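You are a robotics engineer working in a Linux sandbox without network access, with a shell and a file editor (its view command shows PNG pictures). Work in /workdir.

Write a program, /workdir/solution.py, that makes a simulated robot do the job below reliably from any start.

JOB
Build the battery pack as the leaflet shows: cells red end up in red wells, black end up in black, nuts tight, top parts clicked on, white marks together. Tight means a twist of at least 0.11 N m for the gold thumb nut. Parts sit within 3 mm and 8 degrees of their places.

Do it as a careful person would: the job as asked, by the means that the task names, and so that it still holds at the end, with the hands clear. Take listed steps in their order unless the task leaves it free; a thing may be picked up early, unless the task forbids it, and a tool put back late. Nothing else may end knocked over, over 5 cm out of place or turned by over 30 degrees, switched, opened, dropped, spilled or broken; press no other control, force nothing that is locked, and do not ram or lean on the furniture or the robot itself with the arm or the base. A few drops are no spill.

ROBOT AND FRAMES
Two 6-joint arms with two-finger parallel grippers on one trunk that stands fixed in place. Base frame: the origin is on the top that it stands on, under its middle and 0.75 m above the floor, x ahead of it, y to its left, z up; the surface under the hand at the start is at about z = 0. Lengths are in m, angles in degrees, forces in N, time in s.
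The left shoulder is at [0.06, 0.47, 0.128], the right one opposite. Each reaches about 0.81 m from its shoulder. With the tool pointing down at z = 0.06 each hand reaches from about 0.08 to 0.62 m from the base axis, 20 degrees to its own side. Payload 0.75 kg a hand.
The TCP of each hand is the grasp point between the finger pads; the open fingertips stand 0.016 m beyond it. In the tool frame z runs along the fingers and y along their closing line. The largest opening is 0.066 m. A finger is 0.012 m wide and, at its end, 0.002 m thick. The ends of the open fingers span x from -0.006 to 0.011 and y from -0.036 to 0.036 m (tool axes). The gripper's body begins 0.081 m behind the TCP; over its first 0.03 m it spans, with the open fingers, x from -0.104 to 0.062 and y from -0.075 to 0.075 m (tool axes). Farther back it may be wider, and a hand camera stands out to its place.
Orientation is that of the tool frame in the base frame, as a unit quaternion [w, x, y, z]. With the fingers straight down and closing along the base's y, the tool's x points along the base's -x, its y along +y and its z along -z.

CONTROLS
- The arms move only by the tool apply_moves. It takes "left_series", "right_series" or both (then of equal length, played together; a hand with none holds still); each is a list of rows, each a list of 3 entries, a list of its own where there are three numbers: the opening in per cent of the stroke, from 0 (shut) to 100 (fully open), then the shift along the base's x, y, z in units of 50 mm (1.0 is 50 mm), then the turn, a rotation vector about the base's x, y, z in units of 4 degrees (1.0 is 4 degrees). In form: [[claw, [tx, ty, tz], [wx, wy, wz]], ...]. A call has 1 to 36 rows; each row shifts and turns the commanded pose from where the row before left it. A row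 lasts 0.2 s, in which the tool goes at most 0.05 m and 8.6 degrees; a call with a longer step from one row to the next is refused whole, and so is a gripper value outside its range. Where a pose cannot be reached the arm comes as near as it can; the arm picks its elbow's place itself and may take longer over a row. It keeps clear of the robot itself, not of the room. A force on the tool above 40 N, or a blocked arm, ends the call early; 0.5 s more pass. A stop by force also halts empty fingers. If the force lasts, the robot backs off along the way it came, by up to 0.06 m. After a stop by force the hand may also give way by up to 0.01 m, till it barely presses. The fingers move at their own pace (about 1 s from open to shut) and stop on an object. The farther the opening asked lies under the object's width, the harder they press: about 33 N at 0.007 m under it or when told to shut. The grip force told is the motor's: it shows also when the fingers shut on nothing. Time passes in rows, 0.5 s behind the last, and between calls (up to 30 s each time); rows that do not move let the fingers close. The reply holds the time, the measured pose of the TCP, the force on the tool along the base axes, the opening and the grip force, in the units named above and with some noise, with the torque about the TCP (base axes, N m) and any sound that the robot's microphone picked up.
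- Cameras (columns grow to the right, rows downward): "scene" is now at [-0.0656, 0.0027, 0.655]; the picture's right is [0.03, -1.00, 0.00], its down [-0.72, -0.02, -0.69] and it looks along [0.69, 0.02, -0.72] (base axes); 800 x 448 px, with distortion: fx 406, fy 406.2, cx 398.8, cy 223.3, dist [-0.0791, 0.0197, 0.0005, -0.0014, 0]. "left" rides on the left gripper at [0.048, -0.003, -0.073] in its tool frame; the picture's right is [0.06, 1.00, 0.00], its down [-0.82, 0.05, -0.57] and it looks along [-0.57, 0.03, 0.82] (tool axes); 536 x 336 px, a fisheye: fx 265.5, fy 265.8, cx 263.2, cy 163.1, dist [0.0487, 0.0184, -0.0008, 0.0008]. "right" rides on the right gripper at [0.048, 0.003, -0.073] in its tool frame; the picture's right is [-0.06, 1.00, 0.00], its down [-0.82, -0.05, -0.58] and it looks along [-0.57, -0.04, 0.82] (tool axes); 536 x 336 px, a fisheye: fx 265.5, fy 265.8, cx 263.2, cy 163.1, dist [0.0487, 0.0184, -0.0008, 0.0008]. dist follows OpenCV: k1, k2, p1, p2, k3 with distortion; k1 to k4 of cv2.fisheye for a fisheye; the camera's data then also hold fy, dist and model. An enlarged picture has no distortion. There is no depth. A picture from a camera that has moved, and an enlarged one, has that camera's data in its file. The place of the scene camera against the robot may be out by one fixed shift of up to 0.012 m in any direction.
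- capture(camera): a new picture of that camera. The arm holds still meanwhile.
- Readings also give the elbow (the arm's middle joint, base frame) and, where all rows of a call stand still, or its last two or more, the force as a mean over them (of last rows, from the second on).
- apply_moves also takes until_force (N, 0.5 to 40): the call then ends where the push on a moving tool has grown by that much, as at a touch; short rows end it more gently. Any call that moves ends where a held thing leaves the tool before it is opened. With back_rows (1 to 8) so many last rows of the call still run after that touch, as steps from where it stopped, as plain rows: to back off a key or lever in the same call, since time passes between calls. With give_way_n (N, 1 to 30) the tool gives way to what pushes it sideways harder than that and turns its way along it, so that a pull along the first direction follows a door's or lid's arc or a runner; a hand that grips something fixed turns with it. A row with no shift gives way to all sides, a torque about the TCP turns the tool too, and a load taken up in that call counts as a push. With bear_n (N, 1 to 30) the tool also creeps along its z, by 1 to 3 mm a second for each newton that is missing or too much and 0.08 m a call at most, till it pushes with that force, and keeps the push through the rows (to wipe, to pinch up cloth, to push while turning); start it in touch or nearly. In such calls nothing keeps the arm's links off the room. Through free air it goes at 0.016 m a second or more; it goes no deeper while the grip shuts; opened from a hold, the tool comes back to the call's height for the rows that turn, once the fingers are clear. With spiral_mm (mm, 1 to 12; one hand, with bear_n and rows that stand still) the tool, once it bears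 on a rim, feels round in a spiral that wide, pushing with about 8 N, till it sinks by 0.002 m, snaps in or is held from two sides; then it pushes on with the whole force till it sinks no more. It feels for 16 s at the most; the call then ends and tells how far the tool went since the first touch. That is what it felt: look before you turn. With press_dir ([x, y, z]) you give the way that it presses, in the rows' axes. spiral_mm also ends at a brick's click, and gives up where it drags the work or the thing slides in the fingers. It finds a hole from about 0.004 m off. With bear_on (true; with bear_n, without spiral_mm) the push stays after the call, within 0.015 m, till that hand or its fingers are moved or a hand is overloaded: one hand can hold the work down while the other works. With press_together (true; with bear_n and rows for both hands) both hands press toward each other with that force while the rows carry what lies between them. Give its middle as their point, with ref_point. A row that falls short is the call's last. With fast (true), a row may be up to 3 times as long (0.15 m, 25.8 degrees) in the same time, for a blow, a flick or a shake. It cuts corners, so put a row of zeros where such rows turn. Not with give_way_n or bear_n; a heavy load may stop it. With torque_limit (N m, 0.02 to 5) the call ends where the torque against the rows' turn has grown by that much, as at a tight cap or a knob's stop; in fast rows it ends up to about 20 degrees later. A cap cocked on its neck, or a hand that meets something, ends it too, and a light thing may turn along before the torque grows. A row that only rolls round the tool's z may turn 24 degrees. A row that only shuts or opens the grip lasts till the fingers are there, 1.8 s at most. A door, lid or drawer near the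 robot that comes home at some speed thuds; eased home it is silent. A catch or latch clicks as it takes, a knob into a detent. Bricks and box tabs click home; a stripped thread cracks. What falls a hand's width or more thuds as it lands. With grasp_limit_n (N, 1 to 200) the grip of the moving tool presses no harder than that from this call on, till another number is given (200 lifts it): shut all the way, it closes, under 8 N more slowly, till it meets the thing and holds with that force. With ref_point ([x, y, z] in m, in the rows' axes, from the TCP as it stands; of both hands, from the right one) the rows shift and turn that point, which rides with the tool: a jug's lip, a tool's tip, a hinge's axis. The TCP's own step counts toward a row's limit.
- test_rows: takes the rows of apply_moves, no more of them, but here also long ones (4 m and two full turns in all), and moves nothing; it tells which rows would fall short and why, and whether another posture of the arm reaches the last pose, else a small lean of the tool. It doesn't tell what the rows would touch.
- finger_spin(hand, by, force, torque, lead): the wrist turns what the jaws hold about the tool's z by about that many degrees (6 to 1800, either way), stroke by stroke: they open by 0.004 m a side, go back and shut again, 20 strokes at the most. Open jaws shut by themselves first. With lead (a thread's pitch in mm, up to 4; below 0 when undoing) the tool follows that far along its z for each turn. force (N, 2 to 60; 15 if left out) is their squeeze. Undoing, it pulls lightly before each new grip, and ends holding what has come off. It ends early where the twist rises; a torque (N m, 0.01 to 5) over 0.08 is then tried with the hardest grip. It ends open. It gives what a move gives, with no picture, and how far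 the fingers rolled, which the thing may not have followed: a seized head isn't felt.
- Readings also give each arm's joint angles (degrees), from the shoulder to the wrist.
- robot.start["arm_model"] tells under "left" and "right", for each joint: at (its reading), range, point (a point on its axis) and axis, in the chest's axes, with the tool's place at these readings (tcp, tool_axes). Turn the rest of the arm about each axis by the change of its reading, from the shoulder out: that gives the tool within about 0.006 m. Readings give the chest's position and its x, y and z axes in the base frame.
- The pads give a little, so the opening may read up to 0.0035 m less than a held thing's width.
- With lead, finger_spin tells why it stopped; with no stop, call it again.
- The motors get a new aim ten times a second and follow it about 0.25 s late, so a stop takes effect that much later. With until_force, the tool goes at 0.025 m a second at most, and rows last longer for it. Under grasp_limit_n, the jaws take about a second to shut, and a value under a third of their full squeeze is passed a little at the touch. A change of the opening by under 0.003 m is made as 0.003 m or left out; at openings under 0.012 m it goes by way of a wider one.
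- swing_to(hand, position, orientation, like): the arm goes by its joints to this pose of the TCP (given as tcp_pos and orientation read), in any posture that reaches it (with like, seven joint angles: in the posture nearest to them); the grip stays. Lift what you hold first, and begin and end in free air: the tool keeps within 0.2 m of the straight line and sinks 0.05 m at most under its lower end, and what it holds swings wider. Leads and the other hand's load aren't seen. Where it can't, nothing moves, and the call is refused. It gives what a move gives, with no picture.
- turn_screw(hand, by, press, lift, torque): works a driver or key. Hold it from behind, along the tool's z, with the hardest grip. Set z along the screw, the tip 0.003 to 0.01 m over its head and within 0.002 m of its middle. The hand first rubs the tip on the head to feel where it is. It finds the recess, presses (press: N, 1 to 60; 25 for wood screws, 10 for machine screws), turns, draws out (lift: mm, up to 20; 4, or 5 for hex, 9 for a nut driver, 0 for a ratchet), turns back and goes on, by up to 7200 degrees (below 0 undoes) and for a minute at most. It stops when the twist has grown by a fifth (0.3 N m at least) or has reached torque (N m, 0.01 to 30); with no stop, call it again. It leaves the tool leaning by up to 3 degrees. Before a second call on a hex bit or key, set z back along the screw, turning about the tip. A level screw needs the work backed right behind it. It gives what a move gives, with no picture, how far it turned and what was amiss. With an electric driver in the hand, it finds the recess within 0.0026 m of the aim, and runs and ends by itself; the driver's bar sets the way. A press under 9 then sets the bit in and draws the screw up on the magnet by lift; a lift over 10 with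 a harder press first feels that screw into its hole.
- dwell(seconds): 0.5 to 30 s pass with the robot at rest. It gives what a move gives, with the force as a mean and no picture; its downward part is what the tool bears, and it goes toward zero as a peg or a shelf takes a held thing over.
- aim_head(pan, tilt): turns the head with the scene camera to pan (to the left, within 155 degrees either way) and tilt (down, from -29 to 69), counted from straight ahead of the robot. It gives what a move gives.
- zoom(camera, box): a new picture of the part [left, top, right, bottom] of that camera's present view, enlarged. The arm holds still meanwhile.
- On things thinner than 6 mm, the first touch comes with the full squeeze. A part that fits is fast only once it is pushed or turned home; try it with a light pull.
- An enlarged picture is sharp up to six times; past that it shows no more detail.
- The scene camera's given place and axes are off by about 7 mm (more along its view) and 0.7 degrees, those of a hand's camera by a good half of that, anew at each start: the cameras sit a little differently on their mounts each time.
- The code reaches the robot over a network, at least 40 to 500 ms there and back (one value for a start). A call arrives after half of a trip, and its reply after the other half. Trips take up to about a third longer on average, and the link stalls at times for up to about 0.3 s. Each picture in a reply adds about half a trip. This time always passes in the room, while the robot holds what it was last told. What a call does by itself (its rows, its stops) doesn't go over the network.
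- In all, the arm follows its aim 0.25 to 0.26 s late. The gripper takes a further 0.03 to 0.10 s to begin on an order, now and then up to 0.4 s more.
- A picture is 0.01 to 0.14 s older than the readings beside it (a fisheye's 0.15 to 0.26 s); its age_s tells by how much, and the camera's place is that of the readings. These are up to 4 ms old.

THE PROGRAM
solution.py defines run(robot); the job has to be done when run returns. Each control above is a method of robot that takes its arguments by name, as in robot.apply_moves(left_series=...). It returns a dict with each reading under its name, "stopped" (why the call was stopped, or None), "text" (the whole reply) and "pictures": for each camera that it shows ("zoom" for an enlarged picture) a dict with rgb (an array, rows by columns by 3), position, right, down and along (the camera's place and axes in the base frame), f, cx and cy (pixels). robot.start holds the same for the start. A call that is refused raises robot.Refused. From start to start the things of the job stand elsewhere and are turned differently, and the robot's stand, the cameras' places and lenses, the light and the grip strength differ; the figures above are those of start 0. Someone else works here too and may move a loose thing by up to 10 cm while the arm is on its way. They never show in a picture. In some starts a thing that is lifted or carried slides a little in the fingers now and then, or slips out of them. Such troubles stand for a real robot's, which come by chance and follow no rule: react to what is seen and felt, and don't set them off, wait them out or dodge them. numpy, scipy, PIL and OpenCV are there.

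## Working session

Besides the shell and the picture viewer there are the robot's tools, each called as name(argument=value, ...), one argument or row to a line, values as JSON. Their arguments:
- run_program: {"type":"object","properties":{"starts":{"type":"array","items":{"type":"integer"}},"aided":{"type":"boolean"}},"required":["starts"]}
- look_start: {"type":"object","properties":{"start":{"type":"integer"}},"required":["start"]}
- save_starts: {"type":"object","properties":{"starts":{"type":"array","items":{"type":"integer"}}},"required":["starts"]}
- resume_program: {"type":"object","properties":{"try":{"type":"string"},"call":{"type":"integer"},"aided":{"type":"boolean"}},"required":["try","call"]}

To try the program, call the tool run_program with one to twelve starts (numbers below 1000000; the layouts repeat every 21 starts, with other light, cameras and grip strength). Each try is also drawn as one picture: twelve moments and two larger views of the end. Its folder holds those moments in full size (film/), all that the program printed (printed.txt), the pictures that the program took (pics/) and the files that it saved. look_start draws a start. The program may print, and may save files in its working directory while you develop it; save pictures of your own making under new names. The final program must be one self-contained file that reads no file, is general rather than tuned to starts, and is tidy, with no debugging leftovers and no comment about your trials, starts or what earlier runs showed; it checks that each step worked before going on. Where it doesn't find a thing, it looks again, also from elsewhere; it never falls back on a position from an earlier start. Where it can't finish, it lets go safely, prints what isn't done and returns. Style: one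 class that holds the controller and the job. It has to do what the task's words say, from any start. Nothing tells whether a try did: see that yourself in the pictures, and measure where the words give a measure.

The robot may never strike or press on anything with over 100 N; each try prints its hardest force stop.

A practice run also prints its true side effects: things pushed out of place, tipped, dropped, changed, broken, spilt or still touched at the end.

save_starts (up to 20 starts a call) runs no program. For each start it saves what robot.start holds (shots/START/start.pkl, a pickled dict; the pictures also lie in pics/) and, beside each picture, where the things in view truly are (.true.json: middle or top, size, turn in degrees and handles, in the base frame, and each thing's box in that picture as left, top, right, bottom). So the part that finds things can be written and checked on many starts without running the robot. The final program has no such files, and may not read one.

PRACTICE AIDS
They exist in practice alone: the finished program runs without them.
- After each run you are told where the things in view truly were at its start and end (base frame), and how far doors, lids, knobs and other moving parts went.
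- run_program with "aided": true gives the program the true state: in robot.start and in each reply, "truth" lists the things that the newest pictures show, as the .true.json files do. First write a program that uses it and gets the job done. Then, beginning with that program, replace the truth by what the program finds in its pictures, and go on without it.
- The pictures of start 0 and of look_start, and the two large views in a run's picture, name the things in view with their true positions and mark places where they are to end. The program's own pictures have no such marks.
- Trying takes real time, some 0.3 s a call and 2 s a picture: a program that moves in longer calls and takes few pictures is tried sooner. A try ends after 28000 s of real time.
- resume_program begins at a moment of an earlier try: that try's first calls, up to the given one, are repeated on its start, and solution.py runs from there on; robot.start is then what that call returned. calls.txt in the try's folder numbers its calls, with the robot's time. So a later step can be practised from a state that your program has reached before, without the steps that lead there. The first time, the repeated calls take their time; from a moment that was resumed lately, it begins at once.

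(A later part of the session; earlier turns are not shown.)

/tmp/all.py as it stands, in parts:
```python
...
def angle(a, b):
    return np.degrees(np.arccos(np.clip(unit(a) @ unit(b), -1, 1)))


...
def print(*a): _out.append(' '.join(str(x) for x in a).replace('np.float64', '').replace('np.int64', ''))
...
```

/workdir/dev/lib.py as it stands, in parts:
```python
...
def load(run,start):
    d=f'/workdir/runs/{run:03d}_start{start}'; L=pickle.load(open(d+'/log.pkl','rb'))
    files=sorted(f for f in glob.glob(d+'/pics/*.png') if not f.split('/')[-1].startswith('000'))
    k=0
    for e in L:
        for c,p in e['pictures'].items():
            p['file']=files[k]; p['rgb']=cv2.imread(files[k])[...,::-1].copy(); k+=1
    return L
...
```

```bash
cd /workdir; cat src/45_handling.py dev/wrap.py dev/lib.py dev/e6.py dev/r2.py dev/m2.py dev/ed.py
```

```text
    # ------------------------------------------------------------ planning

    def site(self, arm, part, poses, play, aloft=False):
        """All ways for an arm to hold a part at each of these poses, by pose, spin and grasp, with their costs."""
        kind = part.kind
        hands = np.array(poses)[:, None, None] @ kind.spins[:, None] @ np.array([grasp.T for grasp in kind.grasps])
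        cost = posture_cost(arm, hands) + [1 + grasp.cost / 2 for grasp in kind.grasps]
        return Record(arm=arm, kind=kind, poses=poses, play=play, aloft=aloft, hands=hands, cost=cost,
                      least=cost.min(1), known=set(), obstacles=self.obstacles(without=part))

    def examine(self, site, index):
        """Completes the cost of one way to hold a part by what the arm would touch or hide."""
        arm, T = site.arm, site.hands[index]
        opening = min(site.kind.grasps[index[2]].width + site.play, FULL_OPENING)
        bodies = arm_bodies(arm.base, T, opening)
        cost = crowding(bodies, site.obstacles)
        if cost < BLOCKED:
            away = T @ pose(-40 * Z) if site.aloft else shifted(T, 45 * Z)
            hidden = cast(bodies[2:], self.eye[:3, 3], unit(place(T, [TIP]) - self.eye[:3, 3]))[3][0] >= 0
            cost += (crowding(bodies[:5], obstacle_set([body(site.kind.shape, site.poses[index[0]])])) + 2 * hidden
                     + (posture_cost(arm, away) + crowding(arm_bodies(arm.base, away, opening), site.obstacles)) / 4)
        site.cost[index] += cost - 1
        site.least[index[0]] = site.cost[index[0]].min(0)
        site.known.add(index)

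    def cheapest(self, routes):
        """The cheapest of some routes, each a list of legs that carry a part from one site to another."""
        for _ in range(1500):
            totals = [sum((a.least + b.least).min(1) for a, b in legs) + 6 * len(legs) for legs in routes]
            k = np.argmin([total.min() for total in totals])
            if totals[k].min() >= BLOCKED:
                break
            stops = []
            for leg in routes[k]:
                spots = [min(totals[k].argmin(), len(site.poses) - 1) for site in leg]
                grasp = sum(site.least[spot] for site, spot in zip(leg, spots)).argmin()
                stops += [(site, (spot, site.cost[spot, :, grasp].argmin(), grasp)) for site, spot in zip(leg, spots)]
            unknown = [(site, index) for site, index in stops if index not in site.known]
            if not unknown:
                return Record(cost=totals[k].min(), stops=[
                    Record(arm=site.arm, aloft=site.aloft, T=site.poses[index[0]], width=site.kind.grasps[index[2]].width,
                           hold=inverse(site.poses[index[0]]) @ site.hands[index]) for site, index in stops])
            for site, index in unknown:
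                self.examine(site, index)
        return Record(cost=BLOCKED, stops=[])

    def plan(self, part, seat):
        """How to get a part to its seat: directly, from hand to hand, or by laying it down on the way."""
        starts = [self.site(arm, part, [part.T], 14) for arm in self.arms]
        ends = [self.site(arm, part, [seat], 7) for arm in self.arms]
        best = self.cheapest([[leg] for leg in zip(starts, ends)])
        if best.cost > 22 and part.kind is CELL:
            poses = [pose(point, turn(yaw * Z) @ ON_SIDE) @ pose(-CELL.shape.middle) for yaw in range(0, 360, 30)
                     for point in ([430, -130, 190], [430, 130, 190], [480, 0, 220])]
            aloft = [self.site(arm, part, poses, 20, aloft=True) for arm in self.arms]
            best = min(best, self.cheapest([[(starts[a], aloft[a]), (aloft[1 - a], ends[1 - a])] for a in (0, 1)]),
                       key=lambda route: route.cost)
        return best

    # ------------------------------------------------------------ handling

    def region(self, arm, part, *poses):
        """The points that a picture of a part at some poses, and of the fingertips, has to hold."""
        corners = around(part.shape.middle, (part.shape.high - part.shape.low) / 2 + 8)
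        tips = place(arm.T, around(TIP - 10 * Z, [12, arm.opening / 2 + 10, 15]))
        return np.vstack([tips] + [place(T, corners) for T in (part.T, *poses)])

    def close_on(self, arm, part, hold, width):
        """Shuts the fingers on a part and checks by their opening that it is between them."""
        self.set_jaws(arm, 0)
        if not -5 < arm.opening - width < 2.5:
            self.set_jaws(arm, width + 14)
            return False
        off_centre = place(inverse(arm.T) @ part.T @ hold, TIP)[1]
        arm.held, arm.grip = part, pose(-off_centre * Y) @ inverse(arm.T) @ part.T
        return True

    def pick(self, part, stop):
        arm, hold = stop.arm, stop.hold
        rise = place(part.T, part.shape.points)[:, 2].max() - place(part.T @ hold, TIP)[2] + 14
        self.park(self.other(arm))
        self.travel(arm, shifted(part.T @ hold, rise * Z), stop.width + 14)
        for doubt in (3, 1):
            self.look(arm, self.region(arm, part), [(part, doubt * np.array([1, 1, 0.6]), doubt)], 1 + doubt)
            if part.score < 0.35:
                self.parts = [one for one in self.parts if one is not part]
                raise RuntimeError(f'the {part.kind.name} is no longer where it was')
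            T = part.T @ hold
            self.settle(arm, shifted(T, (rise - 8) * Z), place(T, TIP) + rise * Z, [0.6, 0.6, 3, 1, 1, 1])
        self.nudge(arm, T, place(T, TIP), [0.4, 0.4, 0.5, 1, 1, 1])
        self.settle(arm, T, place(T, TIP), [0.7, 0.7, 1, 1.5, 1.5, 1.5], 2)
        grasped = self.close_on(arm, part, hold, stop.width)
        self.glide(arm, shifted(true_pose(arm, arm.aim), (rise + 5) * Z), 6)
        self.trust(arm)
        if not grasped:
            raise RuntimeError(f'the fingers missed the {part.kind.name}')

    def look_at_held(self, arm, *poses, doubt=1.5):
        part = arm.held
        self.look(arm, self.region(arm, part, *poses), [(part, doubt, 2.5 * doubt)], 1.5 + doubt)
        if part.score < 0.35:
            raise RuntimeError(f'the {part.kind.name} has slipped')

    def let_go(self, arm, width, away):
        arm.held = None
        self.set_jaws(arm, width + 8)
        self.glide(arm, shifted(true_pose(arm, arm.aim), away), 6)
        self.trust(arm)

    def hand_over(self, part, give, take):
        giver, taker = give.arm, take.arm
        self.travel(giver, give.T @ inverse(giver.grip))
        self.look_at_held(giver)
        self.travel(taker, part.T @ take.hold @ pose(-45 * Z), take.width + 24)
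        for back in (22, 0):
            self.look(taker, self.region(taker, part), [(part, 1, 1)], 4)
            giver.grip = inverse(giver.T) @ part.T
            T = part.T @ take.hold @ pose(-back * Z)
            self.glide(taker, T, 6)
            self.settle(taker, T, place(T, TIP), [0.6, 0.6, 0.6, 1.5, 1.5, 1.5])
        if not self.close_on(taker, part, take.hold, take.width):
            raise RuntimeError('the second hand missed the cell')
        self.let_go(giver, give.width + 14, -45 * giver.T[:3, 2])
        self.park(giver)

    def insert(self, arm, seat, width):
        """Lowers the held part into its seat and lets go."""
        part, gate = arm.held, arm.held.kind.gates[0]
        foot = place(seat, part.shape.middle) - (part.shape.high - part.shape.low)[2] / 2 * Z

        def hand_at(height):
            return shifted(seat, height * Z) @ inverse(arm.grip)

        def height():
            return (middle(part) - place(seat, part.shape.middle))[2]

        self.travel(arm, hand_at(gate + 28))
        self.look_at_held(arm, seat)
        self.glide(arm, hand_at(gate + 12), 6)
        for attempt in range(4):
            for above, slack in ((8, 0.6), (4, 0.2)):
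                self.settle(arm, hand_at(gate + above), foot + (gate + above) * Z, [slack, slack, 1.5, 0.7, 0.7, 0.7])
                if above == 8:
                    self.look_at_held(arm, seat, doubt=0.5)
            self.note('before', arm, seat)
            self.nudge(arm, hand_at(gate - 5), foot + (gate - 5) * Z, [0.15, 0.15, 1.5, 0.7, 0.7, 0.7], 3)
            self.note('gate', arm, seat)
            if height() < gate - 2:
                break
            self.glide(arm, hand_at(gate + 10), 5)
        self.glide(arm, hand_at(-3), 4)
        self.note('down', arm, seat)
        self.let_go(arm, width, 35 * Z)
        self.look(arm, self.region(arm, part), [(part, 1.5, 3)], 3)
        part.seated = True
        self.note('seated', arm, seat, part)

    def fit_part(self, kind, seat):
        """Brings one of the loose parts of a kind to a seat."""
        self.survey()
        parts = sorted(self.loose(kind), key=lambda part: norm(middle(part) - seat[:3, 3]))
        route, part = min(((self.plan(part, seat), part) for part in parts[:2]), key=lambda pair: pair[0].cost)
        self.note('plan', route)
        first, *between_stops, last = route.stops
        self.pick(part, first)
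        if between_stops:
            self.hand_over(part, *between_stops)
        spun = last.T @ last.hold @ last.arm.grip
        spin = min(kind.spins, key=lambda spin: apart(seat @ spin, spun)[1])
        self.insert(last.arm, seat @ spin, last.width)

    # ------------------------------------------------------------ the job

    def prepare(self):
        for arm in self.arms:
            goal = joint_angles(arm.shoulder, pose([330, 620 * arm.side, 260], tool(30 * arm.side, 0)))
            raised = arm.read - 8 * np.eye(6)[1]
            self.drive(arm, [*np.linspace(arm.read, raised, 4)[1:], *np.linspace(raised, goal, 22)[1:]])
            self.trust(arm)
        self.find_fixtures()
        self.survey()
        for arm in self.arms:
            self.calibrate(arm)

    def cell_seat(self, x, y, colour):
        return self.holder.T @ (pose([x, y, WELL_FLOOR]) if colour == RED else pose([x, y, WELL_FLOOR + CELL_LENGTH], INVERTED))

    def build(self):
        self.prepare()
        for well in sorted(WELLS, key=lambda well: (well[2] != RED, -well[1] if well[2] == RED else well[1])):
            self.fit_part(CELL, self.cell_seat(*well))


import pickle, time, traceback
np.set_printoptions(precision=2, suppress=True, linewidth=200)
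_out = []
def print(*a): _out.append(' '.join(str(x) for x in a).replace('np.float64', '').replace('np.int64', ''))
def r2(x): return np.round(np.asarray(x, float), 2)
class Dev(PackBuilder):
    def __init__(s, robot):
        s.log = []; s.ready = []; s.n = 0; s.start = {k: v for k, v in robot.start.items()}
        super().__init__(robot)
    def call(s, control, **kw):
        pre = {a.name: dict(aim=a.aim.copy(), way=a.way.copy(), command=a.command.copy(), read=a.read.copy()) for a in s.arms}
        r = super().call(control, **kw); s.n += 1
        d = {k: v for k, v in r.items() if k != 'pictures'}
        d['pictures'] = {c: {k: v for k, v in p.items() if k != 'rgb'} for c, p in r.get('pictures', {}).items()}
        d.update(control=control, args=kw, pre=pre, who=[f.name for f in traceback.extract_stack()[-8:-1]], post={a.name: dict(read=a.read.copy(), T=a.T.copy()) for a in s.arms})
        s.log.append(d)
        if r.get('stopped'): print(s.n, 'STOPPED', r['stopped'])
        snd = [l for l in r.get('text', '').split('\n') if 'sound' in l or 'heard' in l]
        if snd: print(s.n, 'SOUND', snd)
        return r
    def learn(s, arm, free, view):
        m = arm.mount; super().learn(arm, free, view); s.last = free
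        if not s.parts or arm.name not in s.ready: print(s.n, '  cal', r2(free.step), r2(twist_between(m, arm.mount)))
    def look(s, arm, points, subjects, reach=3):
        before = [p.T.copy() for p, _, _ in subjects]; g = arm.grip.copy() if arm.held else None
        v = super().look(arm, points, subjects, reach)
        print(s.n, '  look', arm.name[0], r2(s.last.step), *[(p.kind.name, round(p.score, 2), r2(twist_between(b if p is not arm.held else g, p.T if p is not arm.held else arm.grip)).tolist()) for (p, _, _), b in zip(subjects, before)])
        return v
    def calibrate(s, arm):
        super().calibrate(arm); s.ready.append(arm.name); print(s.n, 'calib', arm.name, arm.errors[:9], 'mount', twist_between(arm.given_mount, arm.mount))
    def note(s, what, *a):
        if what == 'plan':
            print(s.n, 'plan', round(a[0].cost, 1), [(t.arm.name, round(angle(-(t.T @ t.hold)[:3, 2], Z)), round(t.width), joint_angles(t.arm.base, t.T @ t.hold).round().astype(int).tolist()) for t in a[0].stops]); return
        arm, seat = a[:2]; part = a[2] if len(a) > 2 else arm.held
        h = (part.shape.high - part.shape.low)[2] / 2
        foot = part.shape.middle - h * Z * np.sign(seat[2, 2])
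        last = [e for e in s.log if arm.name + '_wrist_force' in e][-1]
        print(s.n, '   ', what, place(part.T, foot) - place(seat, foot), twist_between(seat, part.T)[3:], 'F', last[arm.name + '_wrist_force'], 'open', round(arm.opening, 1))
    def save(s):
        pickle.dump(s.log, open('log.pkl', 'wb')); pickle.dump(s.start, open('start.pkl', 'wb'))
def run(robot):
    b = Dev(robot)
    try: b.build()
    except Exception: print(traceback.format_exc()[-1500:])
    finally: b.save(); print('calls', b.n, 'cpu', round(time.process_time())); open('dev.txt', 'w').write('\n'.join(_out) + '\n')
import glob,pickle,sys,time,json
import subprocess
_t=''.join(open(f).read() for f in sorted(glob.glob('/workdir/src/*.py')))+open('/workdir/dev/wrap.py').read()
open('/tmp/all.py','w').write(_t); exec(compile(_t,'/tmp/all.py','exec'))
del print
np.set_printoptions(precision=2,suppress=True,linewidth=190)
sys.path.append('/workdir'); from mont import mont
def load(run,start):
    d=f'/workdir/runs/{run:03d}_start{start}'; L=pickle.load(open(d+'/log.pkl','rb'))
    files=sorted(f for f in glob.glob(d+'/pics/*.png') if not f.split('/')[-1].startswith('000'))
    k=0
    for e in L:
        for c,p in e['pictures'].items():
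            p['file']=files[k]; p['rgb']=cv2.imread(files[k])[...,::-1].copy(); k+=1
    return L
def draw(view,bodies=None,scale=1,allpts=False):
    im=np.clip(view.rgb[...,::-1],0,255).astype(np.uint8); im=cv2.resize(im,None,fx=scale,fy=scale,interpolation=cv2.INTER_CUBIC)
    for b in (view.scene if bodies is None else bodies):
        loc=b.shape.points if allpts else visible_edges(view,b).local
        for p in project(view,place(b.T,loc)):
            cv2.circle(im,tuple(int(round(16*((v+.5)*scale-.5))) for v in np.clip(p,-1e3,1e4)),10,(255,0,255),-1,cv2.LINE_AA,4)
    return im

class End(BaseException): pass
class Replay:
    class Refused(Exception): pass
    def __init__(s,run,start,upto=10**9):
        s.L=load(run,start); s.k=0; s.upto=upto; s.start=pickle.load(open(f'/workdir/runs/{run:03d}_start{start}/start.pkl','rb'))
    def __getattr__(s,name):
        def f(**kw):
            if s.k>=min(len(s.L),s.upto): raise End
            e=s.L[s.k]
            if e['control']!=name or e['args'].get('camera')!=kw.get('camera'):
                print('diverged at',s.k+1,e['control'],name); raise End
            s.k+=1; return e
        return f
def replay(run,start,upto=10**9,cls=None):
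    b=(cls or Dev)(Replay(run,start,upto))
    try: b.build()
    except End: pass
    return b
def build(s):
    for arm in s.arms:
        goal = joint_angles(arm.shoulder, pose([330, 620 * arm.side, 260], tool(30 * arm.side, 0)))
        raised = arm.read - 8 * np.eye(6)[1]
        s.drive(arm, [*np.linspace(arm.read, raised, 4)[1:], *np.linspace(raised, goal, 22)[1:]]); s.trust(arm)
    arm = s.arms[1]; q = np.array([-10, 43, 50, -10, 65, 25.])
    s.drive(arm, np.linspace(arm.read, q - [3, 5, 0, 0, 0, 0], 20)[1:]); s.drive(arm, np.linspace(arm.aim, q, 6)[1:])
    z = arm.T[:3, 2]; rad = turn(-10 * Z) @ X; lat = turn(-10 * Z) @ Y
    def go(tag, rows, **kw):
        s.call('apply_moves', right_series=[[100, list(np.array(a) / 50), list(np.array(b) / 4)] for a, b in rows], **kw); s.log[-1]['tag'] = tag
    O = (np.zeros(3), np.zeros(3)); W = lambda a: [(0 * Z, a * z), (0 * Z, -a * z)]
    for k in range(5): go('zero', [O, O])
    for a in (1.2, 4):
        for k in range(6): go(f'wig{a}', W(a) + [O])
    for k in range(12): go('rad', [(0.3 * rad, 0 * Z), O])
    for k in range(12): go('-rad w', [(-0.3 * rad, 0 * Z)] + W(1.2) + [O])
    for k in range(12): go('lat', [(0.3 * lat, 0 * Z), O])
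    for k in range(12): go('-lat w', [(-0.3 * lat, 0 * Z)] + W(1.2) + [O])
    for k in range(8): go('down3', [(-3 * Z, 0 * Z), O])
    for k in range(8): go('up1.2', [(1.2 * Z, 0 * Z), O])
    for k in range(8): go('up4', [(4 * Z, 0 * Z), O])
    for k in range(6): go('down slow', [(-0.5 * Z, 0 * Z)] * 8 + [O])
Dev.build = build
exec(open('/workdir/dev/lib.py').read())
run,st=map(int,sys.argv[1:3]); want=list(map(int,sys.argv[3:])); ims=[]
class D(Dev):
    def look(s,*a,**k):
        v=super().look(*a,**k)
        if s.n in want: ims.extend(draw(x) for x in v)
        return v
b=replay(run,st,max(want),cls=D)
mont([np.hstack([cv2.copyMakeBorder(a,0,536-448,0,0,0),b]) for a,b in zip(ims[::2],ims[1::2])],'v/a.png',1)
exec(open('/workdir/dev/lib.py').read())
def seq(run,st,h):
    d=f'/workdir/runs/{run:03d}_start{st}/'; L=pickle.load(open(d+'log.pkl','rb')); S=pickle.load(open(d+'start.pkl','rb'))
    sh=np.array([60,470*(1 if h=='left' else -1),128]); C=pose(1000*np.array(S[h+'_tcp_pos']),Rotation.from_quat(np.roll(S[h+'_orientation'],-1)).as_matrix()); out=[]
    for i,e in enumerate(L):
        if h+'_series' in e['args']:
            for r in e['args'][h+'_series']: C=twisted(C,np.r_[np.array(r[1])*50,np.array(r[2])*4])
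            q=e['post'][h]['read']; J=jacobian(sh,q); W=np.r_[e[h+'_wrist_force'],e[h+'_moment']]
            Jw=jacobian(sh,q,joint_frames(sh,q)[4][:3,3]); tau=-np.r_[(np.degrees(Jw[:3]).T@W[:3]/1000)[:3],(J[3:].T@W[3:])[3:]]
            out.append(Record(n=i+1,C=C,q=q,tau=tau,J=J,W=W,who=[w for w in e['who'] if w not in('drive','call')][-1],way=e['pre'][h]['way'],e=e))
    return sh,out
if __name__=='__main__':
    from scipy.optimize import least_squares
    sh,S=seq(11,9,'right')
    S=[s for s in S]
    def res(x):
        K=x[6:12]; g=x[12:16]; R=[]
        for s in S:
            c=joint_angles(sh,twisted(s.C,x[:6])); R.append(wrap(c-s.q)-s.tau/K-sag(s.q)*np.r_[1,g,1])
        return np.array(R)
    x0=np.r_[np.zeros(6),STIFFNESS/1000,np.ones(4)]
    r=least_squares(lambda x:res(x).ravel(),x0,loss='soft_l1',f_scale=.2); x=r.x; print(x[:6],np.degrees(x[6:12]),x[12:]); R=res(x); print(R.std(0))
    for s,e in zip(S,R):
        if 164<=s.n<=196: print(s.n,s.who[:5],'tau',s.tau,'res',e,'cart',s.J@e)
def sub(f,a,b):
    f=f if '/' in f else [x for x in __import__('glob').glob('/workdir/src/*') if f in x][0]
    s=open(f).read(); assert s.count(a)==1,(f,a,s.count(a)); open(f,'w').write(s.replace(a,b))
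```

```bash
cd /workdir; ls; ls runs | tail -20; ls runs/011_start9; cat runs/011_start9/dev.txt | head -120
```

```text
dev
mk.sh
mont.py
pics
runs
shots
solution.py
src
start0
tr.py
v
006_start0
006_start1
007_start15
007_start24
007_start3
007_start36
008_start1
008_start7
009_start1
009_start11
009_start12
009_start17
009_start19
009_start4
009_start7
009_start8
009_start9
010_start9
011_start9
012_start9
calls.txt
film
film.png
log.pkl
pics
printed.txt
solution.py
start.pklcat: runs/011_start9/dev.txt: No such file or directory
```

View /workdir/start0/pics/000_scene.png

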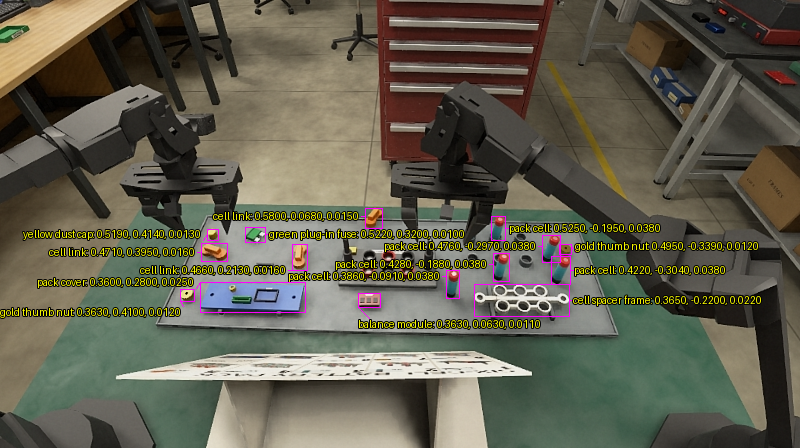

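```bash
cd /workdir; cat runs/011_start9/printed.txt | cut -c1-220 | head -130; tail -3 runs/011_start9/calls.txt
```

```text
18   cal [-16.54   1.79   1.38  -2.92   1.58   1.33] [-0.18 -0.12  0.24 -0.07  0.05 -0.06]
21   cal [-0.14 -0.45 -1.14  0.4   0.29 -0.14] [ 0.13 -0.03 -0.51 -0.01  0.04  0.01]
24   cal [-0.22 -0.17  0.45 -0.28 -0.07  0.06] [-0.04  0.1   0.24  0.06 -0.04  0.02]
25 calib left [  0.7   -0.09   0.22  -3.28  -1.06  -0.17 -16.26   4.71   0.09] mount [ 4.93  0.61 -9.6  -0.23  0.28 -0.31]
30   cal [-19.04  -0.93   6.78   3.75   0.48   0.62] [-0.19  0.15  0.59  0.05 -0.05  0.09]
33   cal [-0.7  -1.55  0.03  0.4  -0.35 -0.19] [ 0.1  -0.09  0.06 -0.   -0.08 -0.05]
36   cal [ 0.45  0.89 -0.81 -0.39  0.37  0.05] [ 0.07  0.08 -0.51 -0.02  0.09  0.03]
37 calib right [ -1.04  -0.22   0.01   3.44  -2.26  -1.71 -23.78  -5.13   0.38] mount [ 2.91  0.49  1.66  0.05 -0.27  0.47]
40 plan 7.0 [('left', 10, 18, [-52, 32, 75, 2, 64, -13]), ('left', 10, 18, [-43, 44, 49, -6, 78, 33])]
43   look l [ 0.42  0.49 -0.76 -0.03 -0.04  0.12] ('cell', np.float64(0.82), [-0.61, 0.12, 0.94, 0.24, -0.22, -0.01])
50   look l [-0.12  0.04 -0.22  0.01  0.01 -0.02] ('cell', np.float64(0.79), [0.0, -0.01, 0.12, -0.06, -0.03, 0.0])
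58   look l [ 0.15 -0.03  0.26  0.11  0.11  0.06] ('cell', np.float64(0.71), [-0.15, -0.05, 0.15, 0.08, -0.02, -0.0])
64   look l [ 0.11  0.15  0.25  0.02 -0.01 -0.03] ('cell', np.float64(0.62), [-0.2, 0.22, 0.15, -0.23, -0.12, 0.03])
70     before [-0.54  0.31 18.13] [ 0.43 -0.47 -0.15] F [-7.9, 8.0, -6.2] open 17.0
71     gate [ 0.67 -0.94 11.86] [-0.02 -0.82  0.38] F [15.7, -15.7, 7.1] open 17.0
72     down [ 0.63 -1.86  0.64] [-0.31 -0.47  0.29] F [10.0, -10.6, 13.4] open 17.0
76   look l [-0.04  0.04 -0.23  0.01  0.01  0.02] ('cell', np.float64(0.65), [0.09, 1.61, -0.72, 0.2, 0.24, -0.04])
76     seated [ 0.72 -0.25 -0.08] [-0.11 -0.23  0.25] F [-11.2, 10.8, -5.2] open 26.0
79 plan 8.8 [('right', 35, 18, [24, 41, 65, 32, 53, 116]), ('right', 35, 18, [42, 51, 44, 22, 56, 140])]
83   look r [ 1.05 -0.48 -0.71  0.21  0.1   0.01] ('cell', np.float64(0.83), [-1.12, 0.15, 0.97, 0.11, 0.35, 0.03])
91   look r [-0.05  0.29 -0.23  0.01 -0.01  0.02] ('cell', np.float64(0.88), [-0.81, 0.38, -0.11, 0.34, 0.69, -0.0])
105   look r [ 1.38 -1.51  0.27  0.01  0.01 -0.24] ('cell', np.float64(0.87), [0.32, -0.43, -0.97, 0.32, 1.45, 0.45])
114   look r [-0.75 -1.7  -0.04 -0.14 -0.06 -0.32] ('cell', np.float64(0.84), [-0.12, -0.5, -0.19, 0.39, -0.23, 0.29])
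120     before [ 1.91  0.9  19.32] [-1.01 -0.14  0.05] F [0.1, -1.6, 0.8] open 17.0
121     gate [1.76 1.88 3.41] [-1.33  0.41 -0.28] F [5.9, 5.3, -0.5] open 17.0
122     down [ 3.23 -1.11 12.17] [ 0.99 -0.73 -0.58] F [-16.1, -15.9, 1.3] open 17.0
126   look r [ 1.38  1.21 -0.74  0.25 -0.32  0.37] ('cell', np.float64(0.33), [-2.14, -0.11, -1.28, -1.45, 0.83, -0.02])
126     seated [ 1.1  -1.22 10.89] [-0.46  0.08 -0.59] F [-8.1, -9.3, -2.1] open 26.0
129 plan 8.1 [('right', 20, 18, [29, 28, 83, 6, 50, -17]), ('right', 20, 18, [50, 48, 44, -7, 69, 22])]
132   look r [-2.4   0.57 -1.08  0.21  0.17  0.25] ('cell', np.float64(0.81), [-0.59, -0.1, 0.5, 0.03, 0.3, 0.02])
140   look r [-0.04  0.19 -0.25 -0.01  0.02  0.01] ('cell', np.float64(0.79), [0.0, 0.03, 0.09, 0.02, -0.02, -0.0])
154   look r [ 1.66  1.59 -0.1   0.18  0.06  0.51] ('cell', np.float64(0.61), [1.31, -1.44, -0.66, 1.39, 0.32, -0.45])
163   look r [ 0.37  0.84  0.27 -0.12 -0.05  0.16] ('cell', np.float64(0.58), [0.51, 0.42, -0.39, -0.38, 0.42, 0.15])
169     before [-0.45  0.17 16.78] [-0.29  2.06  0.29] F [-10.9, -12.2, -3.9] open 17.0
170     gate [ 1.07 -0.37 14.46] [-0.58  2.23  0.35] F [-9.2, -13.0, -1.7] open 17.0
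177   look r [-0.1   0.4   0.31 -0.04  0.02  0.06] ('cell', np.float64(0.6), [-0.09, 0.14, -0.09, -0.1, -0.12, 0.04])
183     before [ 0.02 -0.5  16.16] [ 0.12 -1.15 -0.05] F [8.3, 10.7, -1.9] open 16.9
184     gate [ 1.1   1.77 14.1 ] [ 0.67 -1.62  0.08] F [12.7, 17.4, 2.1] open 16.9
188   look r [0.35 0.37 0.03 0.01 0.07 0.1 ] ('cell', np.float64(0.56), [0.25, 0.06, 0.02, -0.05, 0.36, 0.03])
194     before [-0.   -0.46 17.47] [-0.53  1.26 -0.14] F [3.3, 4.2, 2.1] open 16.9
195     gate [ 0.59 -0.01 14.29] [-0.82  1.35  0.52] F [-12.3, -15.3, 0.2] open 16.9
203   look r [ 0.44  0.51  0.74  0.03 -0.04  0.09] ('cell', np.float64(0.58), [0.16, 0.05, -0.19, -0.05, 0.14, 0.02])
209     before [ 0.29 -0.98 18.91] [ 0.08 -0.6  -0.36] F [1.2, 1.8, -5.6] open 16.9
210     gate [ 1.78  4.01 14.65] [ 1.13 -1.41  0.53] F [12.6, 16.4, 2.5] open 16.9
212     down [ 5.72  5.91 14.76] [ 1.47 -1.68  0.31] F [6.7, 9.4, 13.4] open 17.0
216   look r [ 0.59  0.29 -0.36 -0.    0.31  0.11] ('cell', np.float64(0.02), [-1.99, -0.88, -0.04, -1.04, 2.14, 0.03])
216     seated [ 3.73  5.03 14.72] [0.44 0.46 0.32] F [2.5, 2.5, -5.8] open 26.1
219 plan 25.4 [('right', 35, 18, [17, 43, 62, 36, 66, 96]), ('right', 56, 18, [52, 38, 55, 27, 35, -14]), ('left', 40, 18, [-23, 32, 58, -40, 94, -85]), ('left', 50, 18, [-57, 42, 67, 50, 41, -72])]
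222   look r [-0.11  0.15 -0.12  0.12  0.08  0.1 ] ('cell', np.float64(0.85), [-0.73, 0.1, 0.83, 0.04, 0.03, 0.01])
225   look r [-0.43  0.13 -0.42 -0.05  0.15  0.  ] ('cell', np.float64(0.87), [0.04, -0.12, -0.02, -0.16, -0.01, -0.0])
Traceback (most recent call last):
  File "solution.py", line 1461, in run
    try: b.build()
         ~~~~~~~^^
  File "solution.py", line 1418, in build
    self.fit_part(CELL, self.cell_seat(*well))
    ~~~~~~~~~~~~~^^^^^^^^^^^^^^^^^^^^^^^^^^^^^
  File "solution.py", line 1394, in fit_part
    self.hand_over(part, *between_stops)
    ~~~~~~~~~~~~~~^^^^^^^^^^^^^^^^^^^^^^
  File "solution.py", line 1339, in hand_over
    self.travel(giver, give.T @ inverse(giver.grip))
    ~~~~~~~~~~~^^^^^^^^^^^^^^^^^^^^^^^^^^^^^^^^^^^^^
  File "solution.py", line 1046, in travel
    raise RuntimeError(f'no clear way for the {arm.name} arm')
RuntimeError: no clear way for the right arm

calls 236 cpu 55
234 305.6 s apply_moves
235 307.0 s apply_moves
236 309.0 s apply_moves
```

```bash
cd /workdir; cat > dev/q1.py <<'E'
exec(open('/workdir/dev/lib.py').read())
L=pickle.load(open('runs/011_start9/log.pkl','rb'))
print([k for k in L[-1]])
for i,e in enumerate(L):
    p=e['pictures'].get('zoom')
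    if p is not None and e['args']['camera']=='scene' and i>95 and i<190: print(i+1,np.array(p['position'])*1000,np.array(p['along'])*1000,np.array(p['right'])*1000,p.get('age_s'),round(p['f']),e['args']['box'], e.get('t'))
for i in range(112,124):
    e=L[i]; print(i+1,e.get('t'),{k:v for k,v in e.items() if 'chest' in k or 'head' in k or k=='right_joint angles'})
print(L[120]['text']); print(L[121]['args']); print(L[121]['text'])
E
python3 dev/q1.py
```

```text
['stopped', 'text', 't', 'left_tcp_pos', 'left_orientation', 'left_wrist_force', 'left_moment', 'left_opening', 'left_gripper_force', 'left_joint angles', 'left_elbow', 'right_tcp_pos', 'right_orientation', 'right_wrist_force', 'right_moment', 'right_opening', 'right_gripper_force', 'right_joint angles', 'right_elbow', "right joints allow a turn about the tool's z of", 'chest position', 'chest axes', 'head pan, tilt', 'pictures', 'control', 'args', 'pre', 'who', 'post']
104 [-72.5  -0.1 645.6] [ 615.3   -0.7 -788.3] [   -1.2 -1000.      0. ] 0.021 1876 [344, 139, 424, 219] None
113 [-72.5  -0.2 645.6] [ 615.3   -0.7 -788.3] [   -1.2 -1000.      0. ] 0.038 1878 [342, 144, 422, 224] None
125 [-72.5  -0.2 645.6] [ 615.3   -0.7 -788.3] [   -1.2 -1000.      0. ] 0.026 1876 [344, 141, 424, 221] None
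127 [-72.5  -0.2 645.6] [ 615.3   -0.7 -788.3] [   -1.2 -1000.      0. ] 0.038 1120 [265, 146, 493, 279] None
128 [-72.5  -0.2 645.6] [ 615.3   -0.7 -788.3] [   -1.2 -1000.      0. ] 0.048 1089 [431, 147, 659, 279] None
129 [-72.5  -0.2 645.6] [ 615.3   -0.7 -788.3] [   -1.2 -1000.      0. ] 0.048 1055 [99, 146, 338, 277] None
131 [-72.5  -0.2 645.6] [ 615.3   -0.7 -788.3] [   -1.2 -1000.      0. ] 0.023 1861 [439, 145, 519, 225] None
139 [-72.5  -0.2 645.6] [ 615.3   -0.7 -788.3] [   -1.2 -1000.      0. ] 0.026 1859 [438, 146, 518, 226] None
153 [-72.5  -0.2 645.6] [ 615.3   -0.7 -788.3] [   -1.2 -1000.      0. ] 0.036 1880 [358, 150, 438, 230] None
162 [-72.5  -0.2 645.6] [ 615.3   -0.7 -788.3] [   -1.2 -1000.      0. ] 0.046 1882 [359, 155, 439, 235] None
176 [-72.5  -0.2 645.6] [ 615.3   -0.7 -788.3] [   -1.2 -1000.      0. ] 0.049 1882 [359, 155, 439, 235] None
187 [-72.5  -0.2 645.6] [ 615.3   -0.7 -788.3] [   -1.2 -1000.      0. ] 0.039 1882 [359, 155, 439, 235] None
113 None {}
114 None {}
115 157.3 {'right_joint angles': [44.1, 61.1, 0.0, 20.5, 13.6, 74.8, 147.6], 'chest position': [-0.0001, -0.0001, 0.1282], 'chest axes': [[1.0, 0.0, 0.0], [0.0, 1.0, 0.0], [0.0, 0.0, 1.0]], 'head pan, tilt': [-0.1, 52.0]}
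116 158.5 {'right_joint angles': [44.2, 62.0, 0.0, 17.5, 13.5, 76.3, 147.8], 'chest position': [-0.0001, -0.0001, 0.1282], 'chest axes': [[1.0, 0.0, 0.0], [0.0, 1.0, 0.0], [0.0, 0.0, 1.0]], 'head pan, tilt': [-0.1, 52.0]}
117 159.9 {'right_joint angles': [44.3, 61.2, 0.0, 20.2, 13.4, 75.1, 147.9], 'chest position': [-0.0001, -0.0001, 0.1282], 'chest axes': [[1.0, 0.0, 0.0], [0.0, 1.0, 0.0], [0.0, 0.0, 1.0]], 'head pan, tilt': [-0.1, 52.0]}
118 161.1 {'right_joint angles': [44.3, 62.0, 0.0, 17.5, 13.3, 76.0, 147.9], 'chest position': [-0.0001, -0.0001, 0.1282], 'chest axes': [[1.0, 0.0, 0.0], [0.0, 1.0, 0.0], [0.0, 0.0, 1.0]], 'head pan, tilt': [-0.1, 52.0]}
119 162.2 {'right_joint angles': [44.3, 60.9, 0.0, 20.5, 13.3, 75.1, 147.6], 'chest position': [-0.0001, -0.0001, 0.1282], 'chest axes': [[1.0, 0.0, 0.0], [0.0, 1.0, 0.0], [0.0, 0.0, 1.0]], 'head pan, tilt': [-0.1, 52.0]}
120 163.4 {'right_joint angles': [44.3, 62.9, 0.0, 16.5, 12.9, 77.1, 148.2], 'chest position': [-0.0001, -0.0001, 0.1282], 'chest axes': [[1.0, 0.0, 0.0], [0.0, 1.0, 0.0], [0.0, 0.0, 1.0]], 'head pan, tilt': [-0.1, 52.0]}
121 165.2 {'right_joint angles': [44.4, 63.2, 0.0, 18.9, 13.1, 75.0, 148.0], 'chest position': [-0.0001, -0.0001, 0.1282], 'chest axes': [[1.0, 0.0, 0.0], [0.0, 1.0, 0.0], [0.0, 0.0, 1.0]], 'head pan, tilt': [-0.1, 52.0]}
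122 166.9 {'right_joint angles': [43.8, 55.2, 0.0, 33.9, 15.1, 66.1, 144.8], 'chest position': [-0.0001, -0.0001, 0.1282], 'chest axes': [[1.0, 0.0, 0.0001], [0.0, 1.0, 0.0], [-0.0001, 0.0, 1.0]], 'head pan, tilt': [-0.1, 52.0]}
123 168.3 {'right_joint angles': [43.8, 56.0, 0.0, 32.9, 15.0, 67.1, 145.0], 'chest position': [-0.0001, -0.0001, 0.1282], 'chest axes': [[1.0, 0.0, 0.0], [0.0, 1.0, 0.0], [0.0, 0.0, 1.0]], 'head pan, tilt': [-0.1, 52.0]}
124 170.3 {'right_joint angles': [43.8, 58.9, 0.0, 23.3, 14.1, 74.6, 147.6], 'chest position': [-0.0001, -0.0001, 0.1282], 'chest axes': [[1.0, 0.0, 0.0], [0.0, 1.0, 0.0], [0.0, 0.0, 1.0]], 'head pan, tilt': [-0.1, 52.0]}
t: 165.2
left_tcp_pos: [0.3414, 0.6213, 0.263]
left_orientation: [-0.02, -0.256, 0.966, 0.023]
left_wrist_force: [-0.7, -0.3, 1.0]
left_moment: [0.02, -0.02, -0.01]
left_opening: 0.026
left_gripper_force: 0.0
left_joint angles: [-26.4, -6.2, 0.0, 90.6, -3.1, 97.3, 2.9]
left_elbow: [0.0839, 0.482, 0.4328]
right_tcp_pos: [0.5076, 0.0287, 0.0726]
right_orientation: [-0.134, 0.77, 0.596, 0.184]
right_wrist_force: [5.9, 5.3, -0.5]
right_moment: [0.02, -0.06, 0.0]
right_opening: 0.017
right_gripper_force: 33.0
right_joint angles: [44.4, 63.2, 0.0, 18.9, 13.1, 75.0, 148.0]
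right_elbow: [0.2711, -0.2641, 0.21]
right joints allow a turn about the tool's z of: [20.0, -320.0]
chest position: [-0.0001, -0.0001, 0.1282]
chest axes: [[1.0, 0.0, 0.0], [0.0, 1.0, 0.0], [0.0, 0.0, 1.0]]
head pan, tilt: [-0.1, 52.0]
{'right_series': [[0.0, [np.float64(0.022896043757017422), np.float64(-0.0443122368036282), np.float64(0.14420156027273037)], [np.float64(0.2132045231962891), np.float64(-0.1364280465542797), np.float64(0.033131415868898666)]], [0.0, [np.float64(-0.010136624787004394), np.float64(-0.014112928374786407), np.float64(-0.05486694802396869)], [np.float64(0.05450491764872156), np.float64(0.0005206124692812178), np.float64(0.031150162463028867)]], [0.0, [np.float64(-0.01004625672934253), np.float64(-0.014651291242483638), np.float64(-0.05489891191217225)], [np.float64(0.05499702371873224), np.float64(0.0009133223215395073), np.float64(0.02610863821306314)]], [0.0, [np.float64(-0.00991978098307186), np.float64(-0.014846142779477703), np.float64(-0.05485967691249641)], [np.float64(0.05538552533644272), np.float64(0.0012333492870645916), np.float64(0.023165350680761455)]], [0.0, [np.float64(-0.009819825961435526), np.float64(-0.01493290590258397), np.float64(-0.054808339581385895)], [np.float64(0.055708123281937555), np.float64(0.0015042655819229452), np.float64(0.02119301008261434)]], [0.0, [0, 0, 0], [0, 0, 0]]]}
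t: 166.9
left_tcp_pos: [0.3414, 0.6213, 0.2629]
left_orientation: [-0.02, -0.256, 0.966, 0.023]
left_wrist_force: [-0.8, -1.0, 0.7]
left_moment: [-0.02, 0.04, 0.0]
left_opening: 0.026
left_gripper_force: 0.0
left_joint angles: [-26.4, -6.2, 0.0, 90.6, -3.1, 97.3, 2.9]
left_elbow: [0.0839, 0.482, 0.4328]
right_tcp_pos: [0.5067, 0.0236, 0.0806]
right_orientation: [-0.145, 0.764, 0.595, 0.203]
right_wrist_force: [-16.1, -15.9, 1.3]
right_moment: [0.18, -0.06, -0.05]
right_opening: 0.017
right_gripper_force: 32.9
right_joint angles: [43.8, 55.2, 0.0, 33.9, 15.1, 66.1, 144.8]
right_elbow: [0.262, -0.276, 0.2499]
right joints allow a turn about the tool's z of: [30.0, -320.0]
chest position: [-0.0001, -0.0001, 0.1282]
chest axes: [[1.0, 0.0, 0.0001], [0.0, 1.0, 0.0], [-0.0001, 0.0, 1.0]]
head pan, tilt: [-0.1, 52.0]
```

```bash
cd /workdir; cat > dev/q1.py <<'E'
exec(open('/workdir/dev/lib.py').read())
L=pickle.load(open('runs/011_start9/log.pkl','rb'))
for i in range(80,124):
    e=L[i]; p=e['post']['right']; print(i+1,[w for w in e['who'] if w not in('drive','call')][-1][:7],p['read'].round(1),'lean',round(angle(-p['T'][:3,2],Z),1),p['T'][:3,3].round(1), e['pre']['right']['aim'].round(1))
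E
python3 dev/q1.py
```

```text
81 travel [ 24.9  40.2  61.6  27.4  59.3 120.3] lean 35.3 [ 559.1 -150.3   96.4] [ 25.   39.9  62.4  27.1  59.2 120.8]
82 head_vi [ 24.9  40.2  61.6  27.4  59.3 120.3] lean 35.3 [ 559.1 -150.3   96.4] [ 24.9  40.2  61.6  27.4  59.3 120.3]
83 hand_vi [ 24.9  40.2  61.6  27.4  59.3 120.3] lean 35.3 [ 559.1 -150.3   96.4] [ 24.9  40.2  61.6  27.4  59.3 120.3]
84 nudge [ 24.9  40.5  61.7  27.2  59.8 120.4] lean 34.9 [ 558.3 -151.5   91.7] [ 25.   40.8  61.5  27.   60.4 120.9]
85 nudge [ 25.   40.8  61.8  26.8  60.3 121.3] lean 34.0 [ 555.2 -151.5   86.5] [ 25.1  40.7  61.7  26.8  60.2 121.1]
86 nudge [ 25.1  40.9  61.6  26.6  60.5 121.3] lean 33.9 [ 554.9 -150.7   86.1] [ 25.1  40.8  61.5  26.8  60.3 121.1]
87 nudge [ 25.2  40.9  61.5  26.8  60.1 120.7] lean 34.3 [ 556.1 -149.7   87.7] [ 25.1  40.9  61.3  26.6  60.5 121.3]
88 nudge [ 25.2  40.9  61.5  26.6  60.1 121.3] lean 34.1 [ 556.1 -149.8   87.3] [ 25.2  40.9  61.5  26.5  60.2 121.3]
89 nudge [ 25.2  41.   61.2  26.1  60.8 121.5] lean 33.5 [ 555.  -150.9   86.2] [ 25.2  40.9  61.5  26.4  60.2 121.4]
90 head_vi [ 25.2  41.   61.2  26.1  60.8 121.5] lean 33.5 [ 555.  -150.9   86.2] [ 25.2  41.   61.2  26.1  60.8 121.5]
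91 hand_vi [ 25.2  41.   61.2  26.1  60.8 121.5] lean 33.5 [ 555.  -150.9   86.2] [ 25.2  41.   61.2  26.1  60.8 121.5]
92 nudge [ 25.2  41.   61.1  25.7  60.6 122.4] lean 33.4 [ 556.6 -151.4   86.6] [ 25.3  41.1  60.9  25.7  60.8 122.5]
93 nudge [ 25.2  41.1  61.   26.1  61.  122.3] lean 33.5 [ 555.1 -150.3   86.8] [ 25.2  41.   61.1  26.2  60.8 122. ]
94 nudge [ 25.2  41.1  61.   26.4  60.6 122.3] lean 33.9 [ 556.1 -149.8   87.4] [ 25.2  41.1  60.9  26.1  61.  122.3]
95 nudge [ 25.2  41.   61.1  26.1  60.8 121.6] lean 33.6 [ 555.4 -150.3   86.8] [ 25.2  41.1  61.   26.2  60.8 122. ]
96 nudge [ 25.2  41.1  61.   25.9  61.1 122.4] lean 33.3 [ 554.6 -150.9   86.2] [ 25.2  41.   61.   26.1  60.8 122.2]
97 nudge [ 25.2  41.   61.1  26.1  60.8 122.8] lean 33.5 [ 555.3 -150.4   86.7] [ 25.2  41.1  60.8  26.   61.1 122.3]
98 nudge [ 25.2  43.   60.7  27.   60.1 120.5] lean 33.5 [ 556.8 -148.1   69.8] [ 25.2  43.1  61.1  26.8  59.9 120.9]
99 nudge [ 25.2  43.2  60.8  26.5  60.4 120.9] lean 32.8 [ 555.7 -149.5   66.6] [ 25.2  43.2  60.7  26.5  60.3 121.1]
100 nudge [ 25.2  43.2  60.8  26.1  60.4 121.5] lean 32.6 [ 556.2 -150.5   66.1] [ 25.2  43.2  60.7  26.4  60.4 121.1]
101 set_jaw [ 25.1  43.2  60.8  26.3  60.4 121.2] lean 32.7 [ 556.5 -150.6   66.3] [ 25.2  43.2  60.8  26.1  60.4 121.5]
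102 glide [ 25.2  42.   57.7  25.   64.6 124.2] lean 32.4 [ 554.9 -150.1   93.3] [ 25.2  41.5  57.2  24.7  65.  124.4]
103 travel [ 43.4  54.7  27.   15.3  73.  146.7] lean 33.3 [488.5  18.5 130. ] [ 43.4  56.3  25.7  15.3  73.6 147.4]
104 head_vi [ 43.4  54.7  27.   15.3  73.  146.7] lean 33.3 [488.5  18.5 130. ] [ 43.4  54.7  27.   15.3  73.  146.7]
105 hand_vi [ 43.4  54.7  27.   15.3  73.  146.7] lean 33.3 [488.5  18.5 130. ] [ 43.4  54.7  27.   15.3  73.  146.7]
106 glide [ 44.   59.5  21.8  14.   74.6 148.2] lean 31.7 [490.6  23.5 106.4] [ 44.   58.4  24.2  14.1  73.8 147.4]
107 nudge [ 44.   60.7  21.1  13.9  75.4 147.7] lean 30.6 [489.8  22.3  95.6] [ 44.   60.   21.8  14.   75.1 147.7]
108 nudge [ 44.   62.   18.   13.8  77.2 148. ] lean 30.5 [489.5  22.8  97.9] [ 44.   60.7  20.4  13.9  75.9 148. ]
109 nudge [ 44.   61.1  20.1  13.8  76.4 148.3] lean 30.2 [489.   21.5  96. ] [ 44.   62.   17.7  13.8  77.2 148.4]
110 nudge [ 44.1  60.5  21.3  13.7  75.3 147.9] lean 30.5 [489.5  22.4  96.1] [ 44.   61.1  19.4  13.8  76.4 148.1]
111 nudge [ 44.1  61.   20.1  13.8  76.  148.1] lean 30.6 [489.5  22.8  97.6] [ 44.1  60.5  20.7  13.7  75.7 148.1]
112 nudge [ 44.1  61.9  17.6  13.9  77.3 148.5] lean 30.9 [489.5  23.8 101.6] [ 44.1  61.   19.7  13.7  76.2 148.1]
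113 head_vi [ 44.1  61.9  17.6  13.9  77.3 148.5] lean 30.9 [489.5  23.8 101.6] [ 44.1  61.9  17.6  13.9  77.3 148.5]
114 hand_vi [ 44.1  61.9  17.6  13.9  77.3 148.5] lean 30.9 [489.5  23.8 101.6] [ 44.1  61.9  17.6  13.9  77.3 148.5]
115 nudge [ 44.1  61.5  19.7  13.5  75.3 147.8] lean 30.9 [491.1  22.9  95.4] [ 44.2  65.7  11.1  13.4  79.3 148.9]
116 nudge [ 44.2  62.6  16.1  13.4  77.2 148. ] lean 31.4 [490.9  24.5 103.2] [ 44.2  61.5  19.6  13.5  75.6 147.8]
117 nudge [ 44.4  61.7  19.2  13.3  75.7 148.2] lean 30.6 [489.1  24.2  95. ] [ 44.2  63.3  16.   13.4  77.2 148.3]
118 nudge [ 44.3  61.9  17.7  13.4  75.9 147.9] lean 31.6 [490.9  25.9 102.7] [ 44.4  61.7  19.   13.1  75.9 148. ]
119 nudge [ 44.4  61.   20.3  13.3  75.3 147.8] lean 30.7 [489.   23.9  97.4] [ 44.3  62.4  17.7  13.1  76.4 148.2]
120 nudge [ 44.3  62.6  17.1  12.9  76.8 148.1] lean 30.6 [490.6  23.6  96.9] [ 44.4  61.1  20.2  13.1  75.3 147.9]
121 nudge [ 44.4  62.9  19.4  13.1  74.8 148. ] lean 30.1 [491.   24.9  81.1] [ 44.4  64.2  15.7  12.9  76.8 148.3]
122 glide [ 43.7  55.1  34.   15.2  66.1 144.8] lean 32.7 [491.3  19.5  89.5] [ 44.   57.   32.8  15.   66.7 144.7]
123 set_jaw [ 43.8  56.1  32.6  14.9  67.4 145.2] lean 31.8 [490.   19.4  85. ] [ 44.   57.   32.8  15.   66.7 144.7]
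124 glide [ 43.8  59.   23.2  14.   74.7 147.6] lean 30.8 [489.4  18.9 102.9] [ 44.   59.   22.1  14.   74.9 147.5]
```

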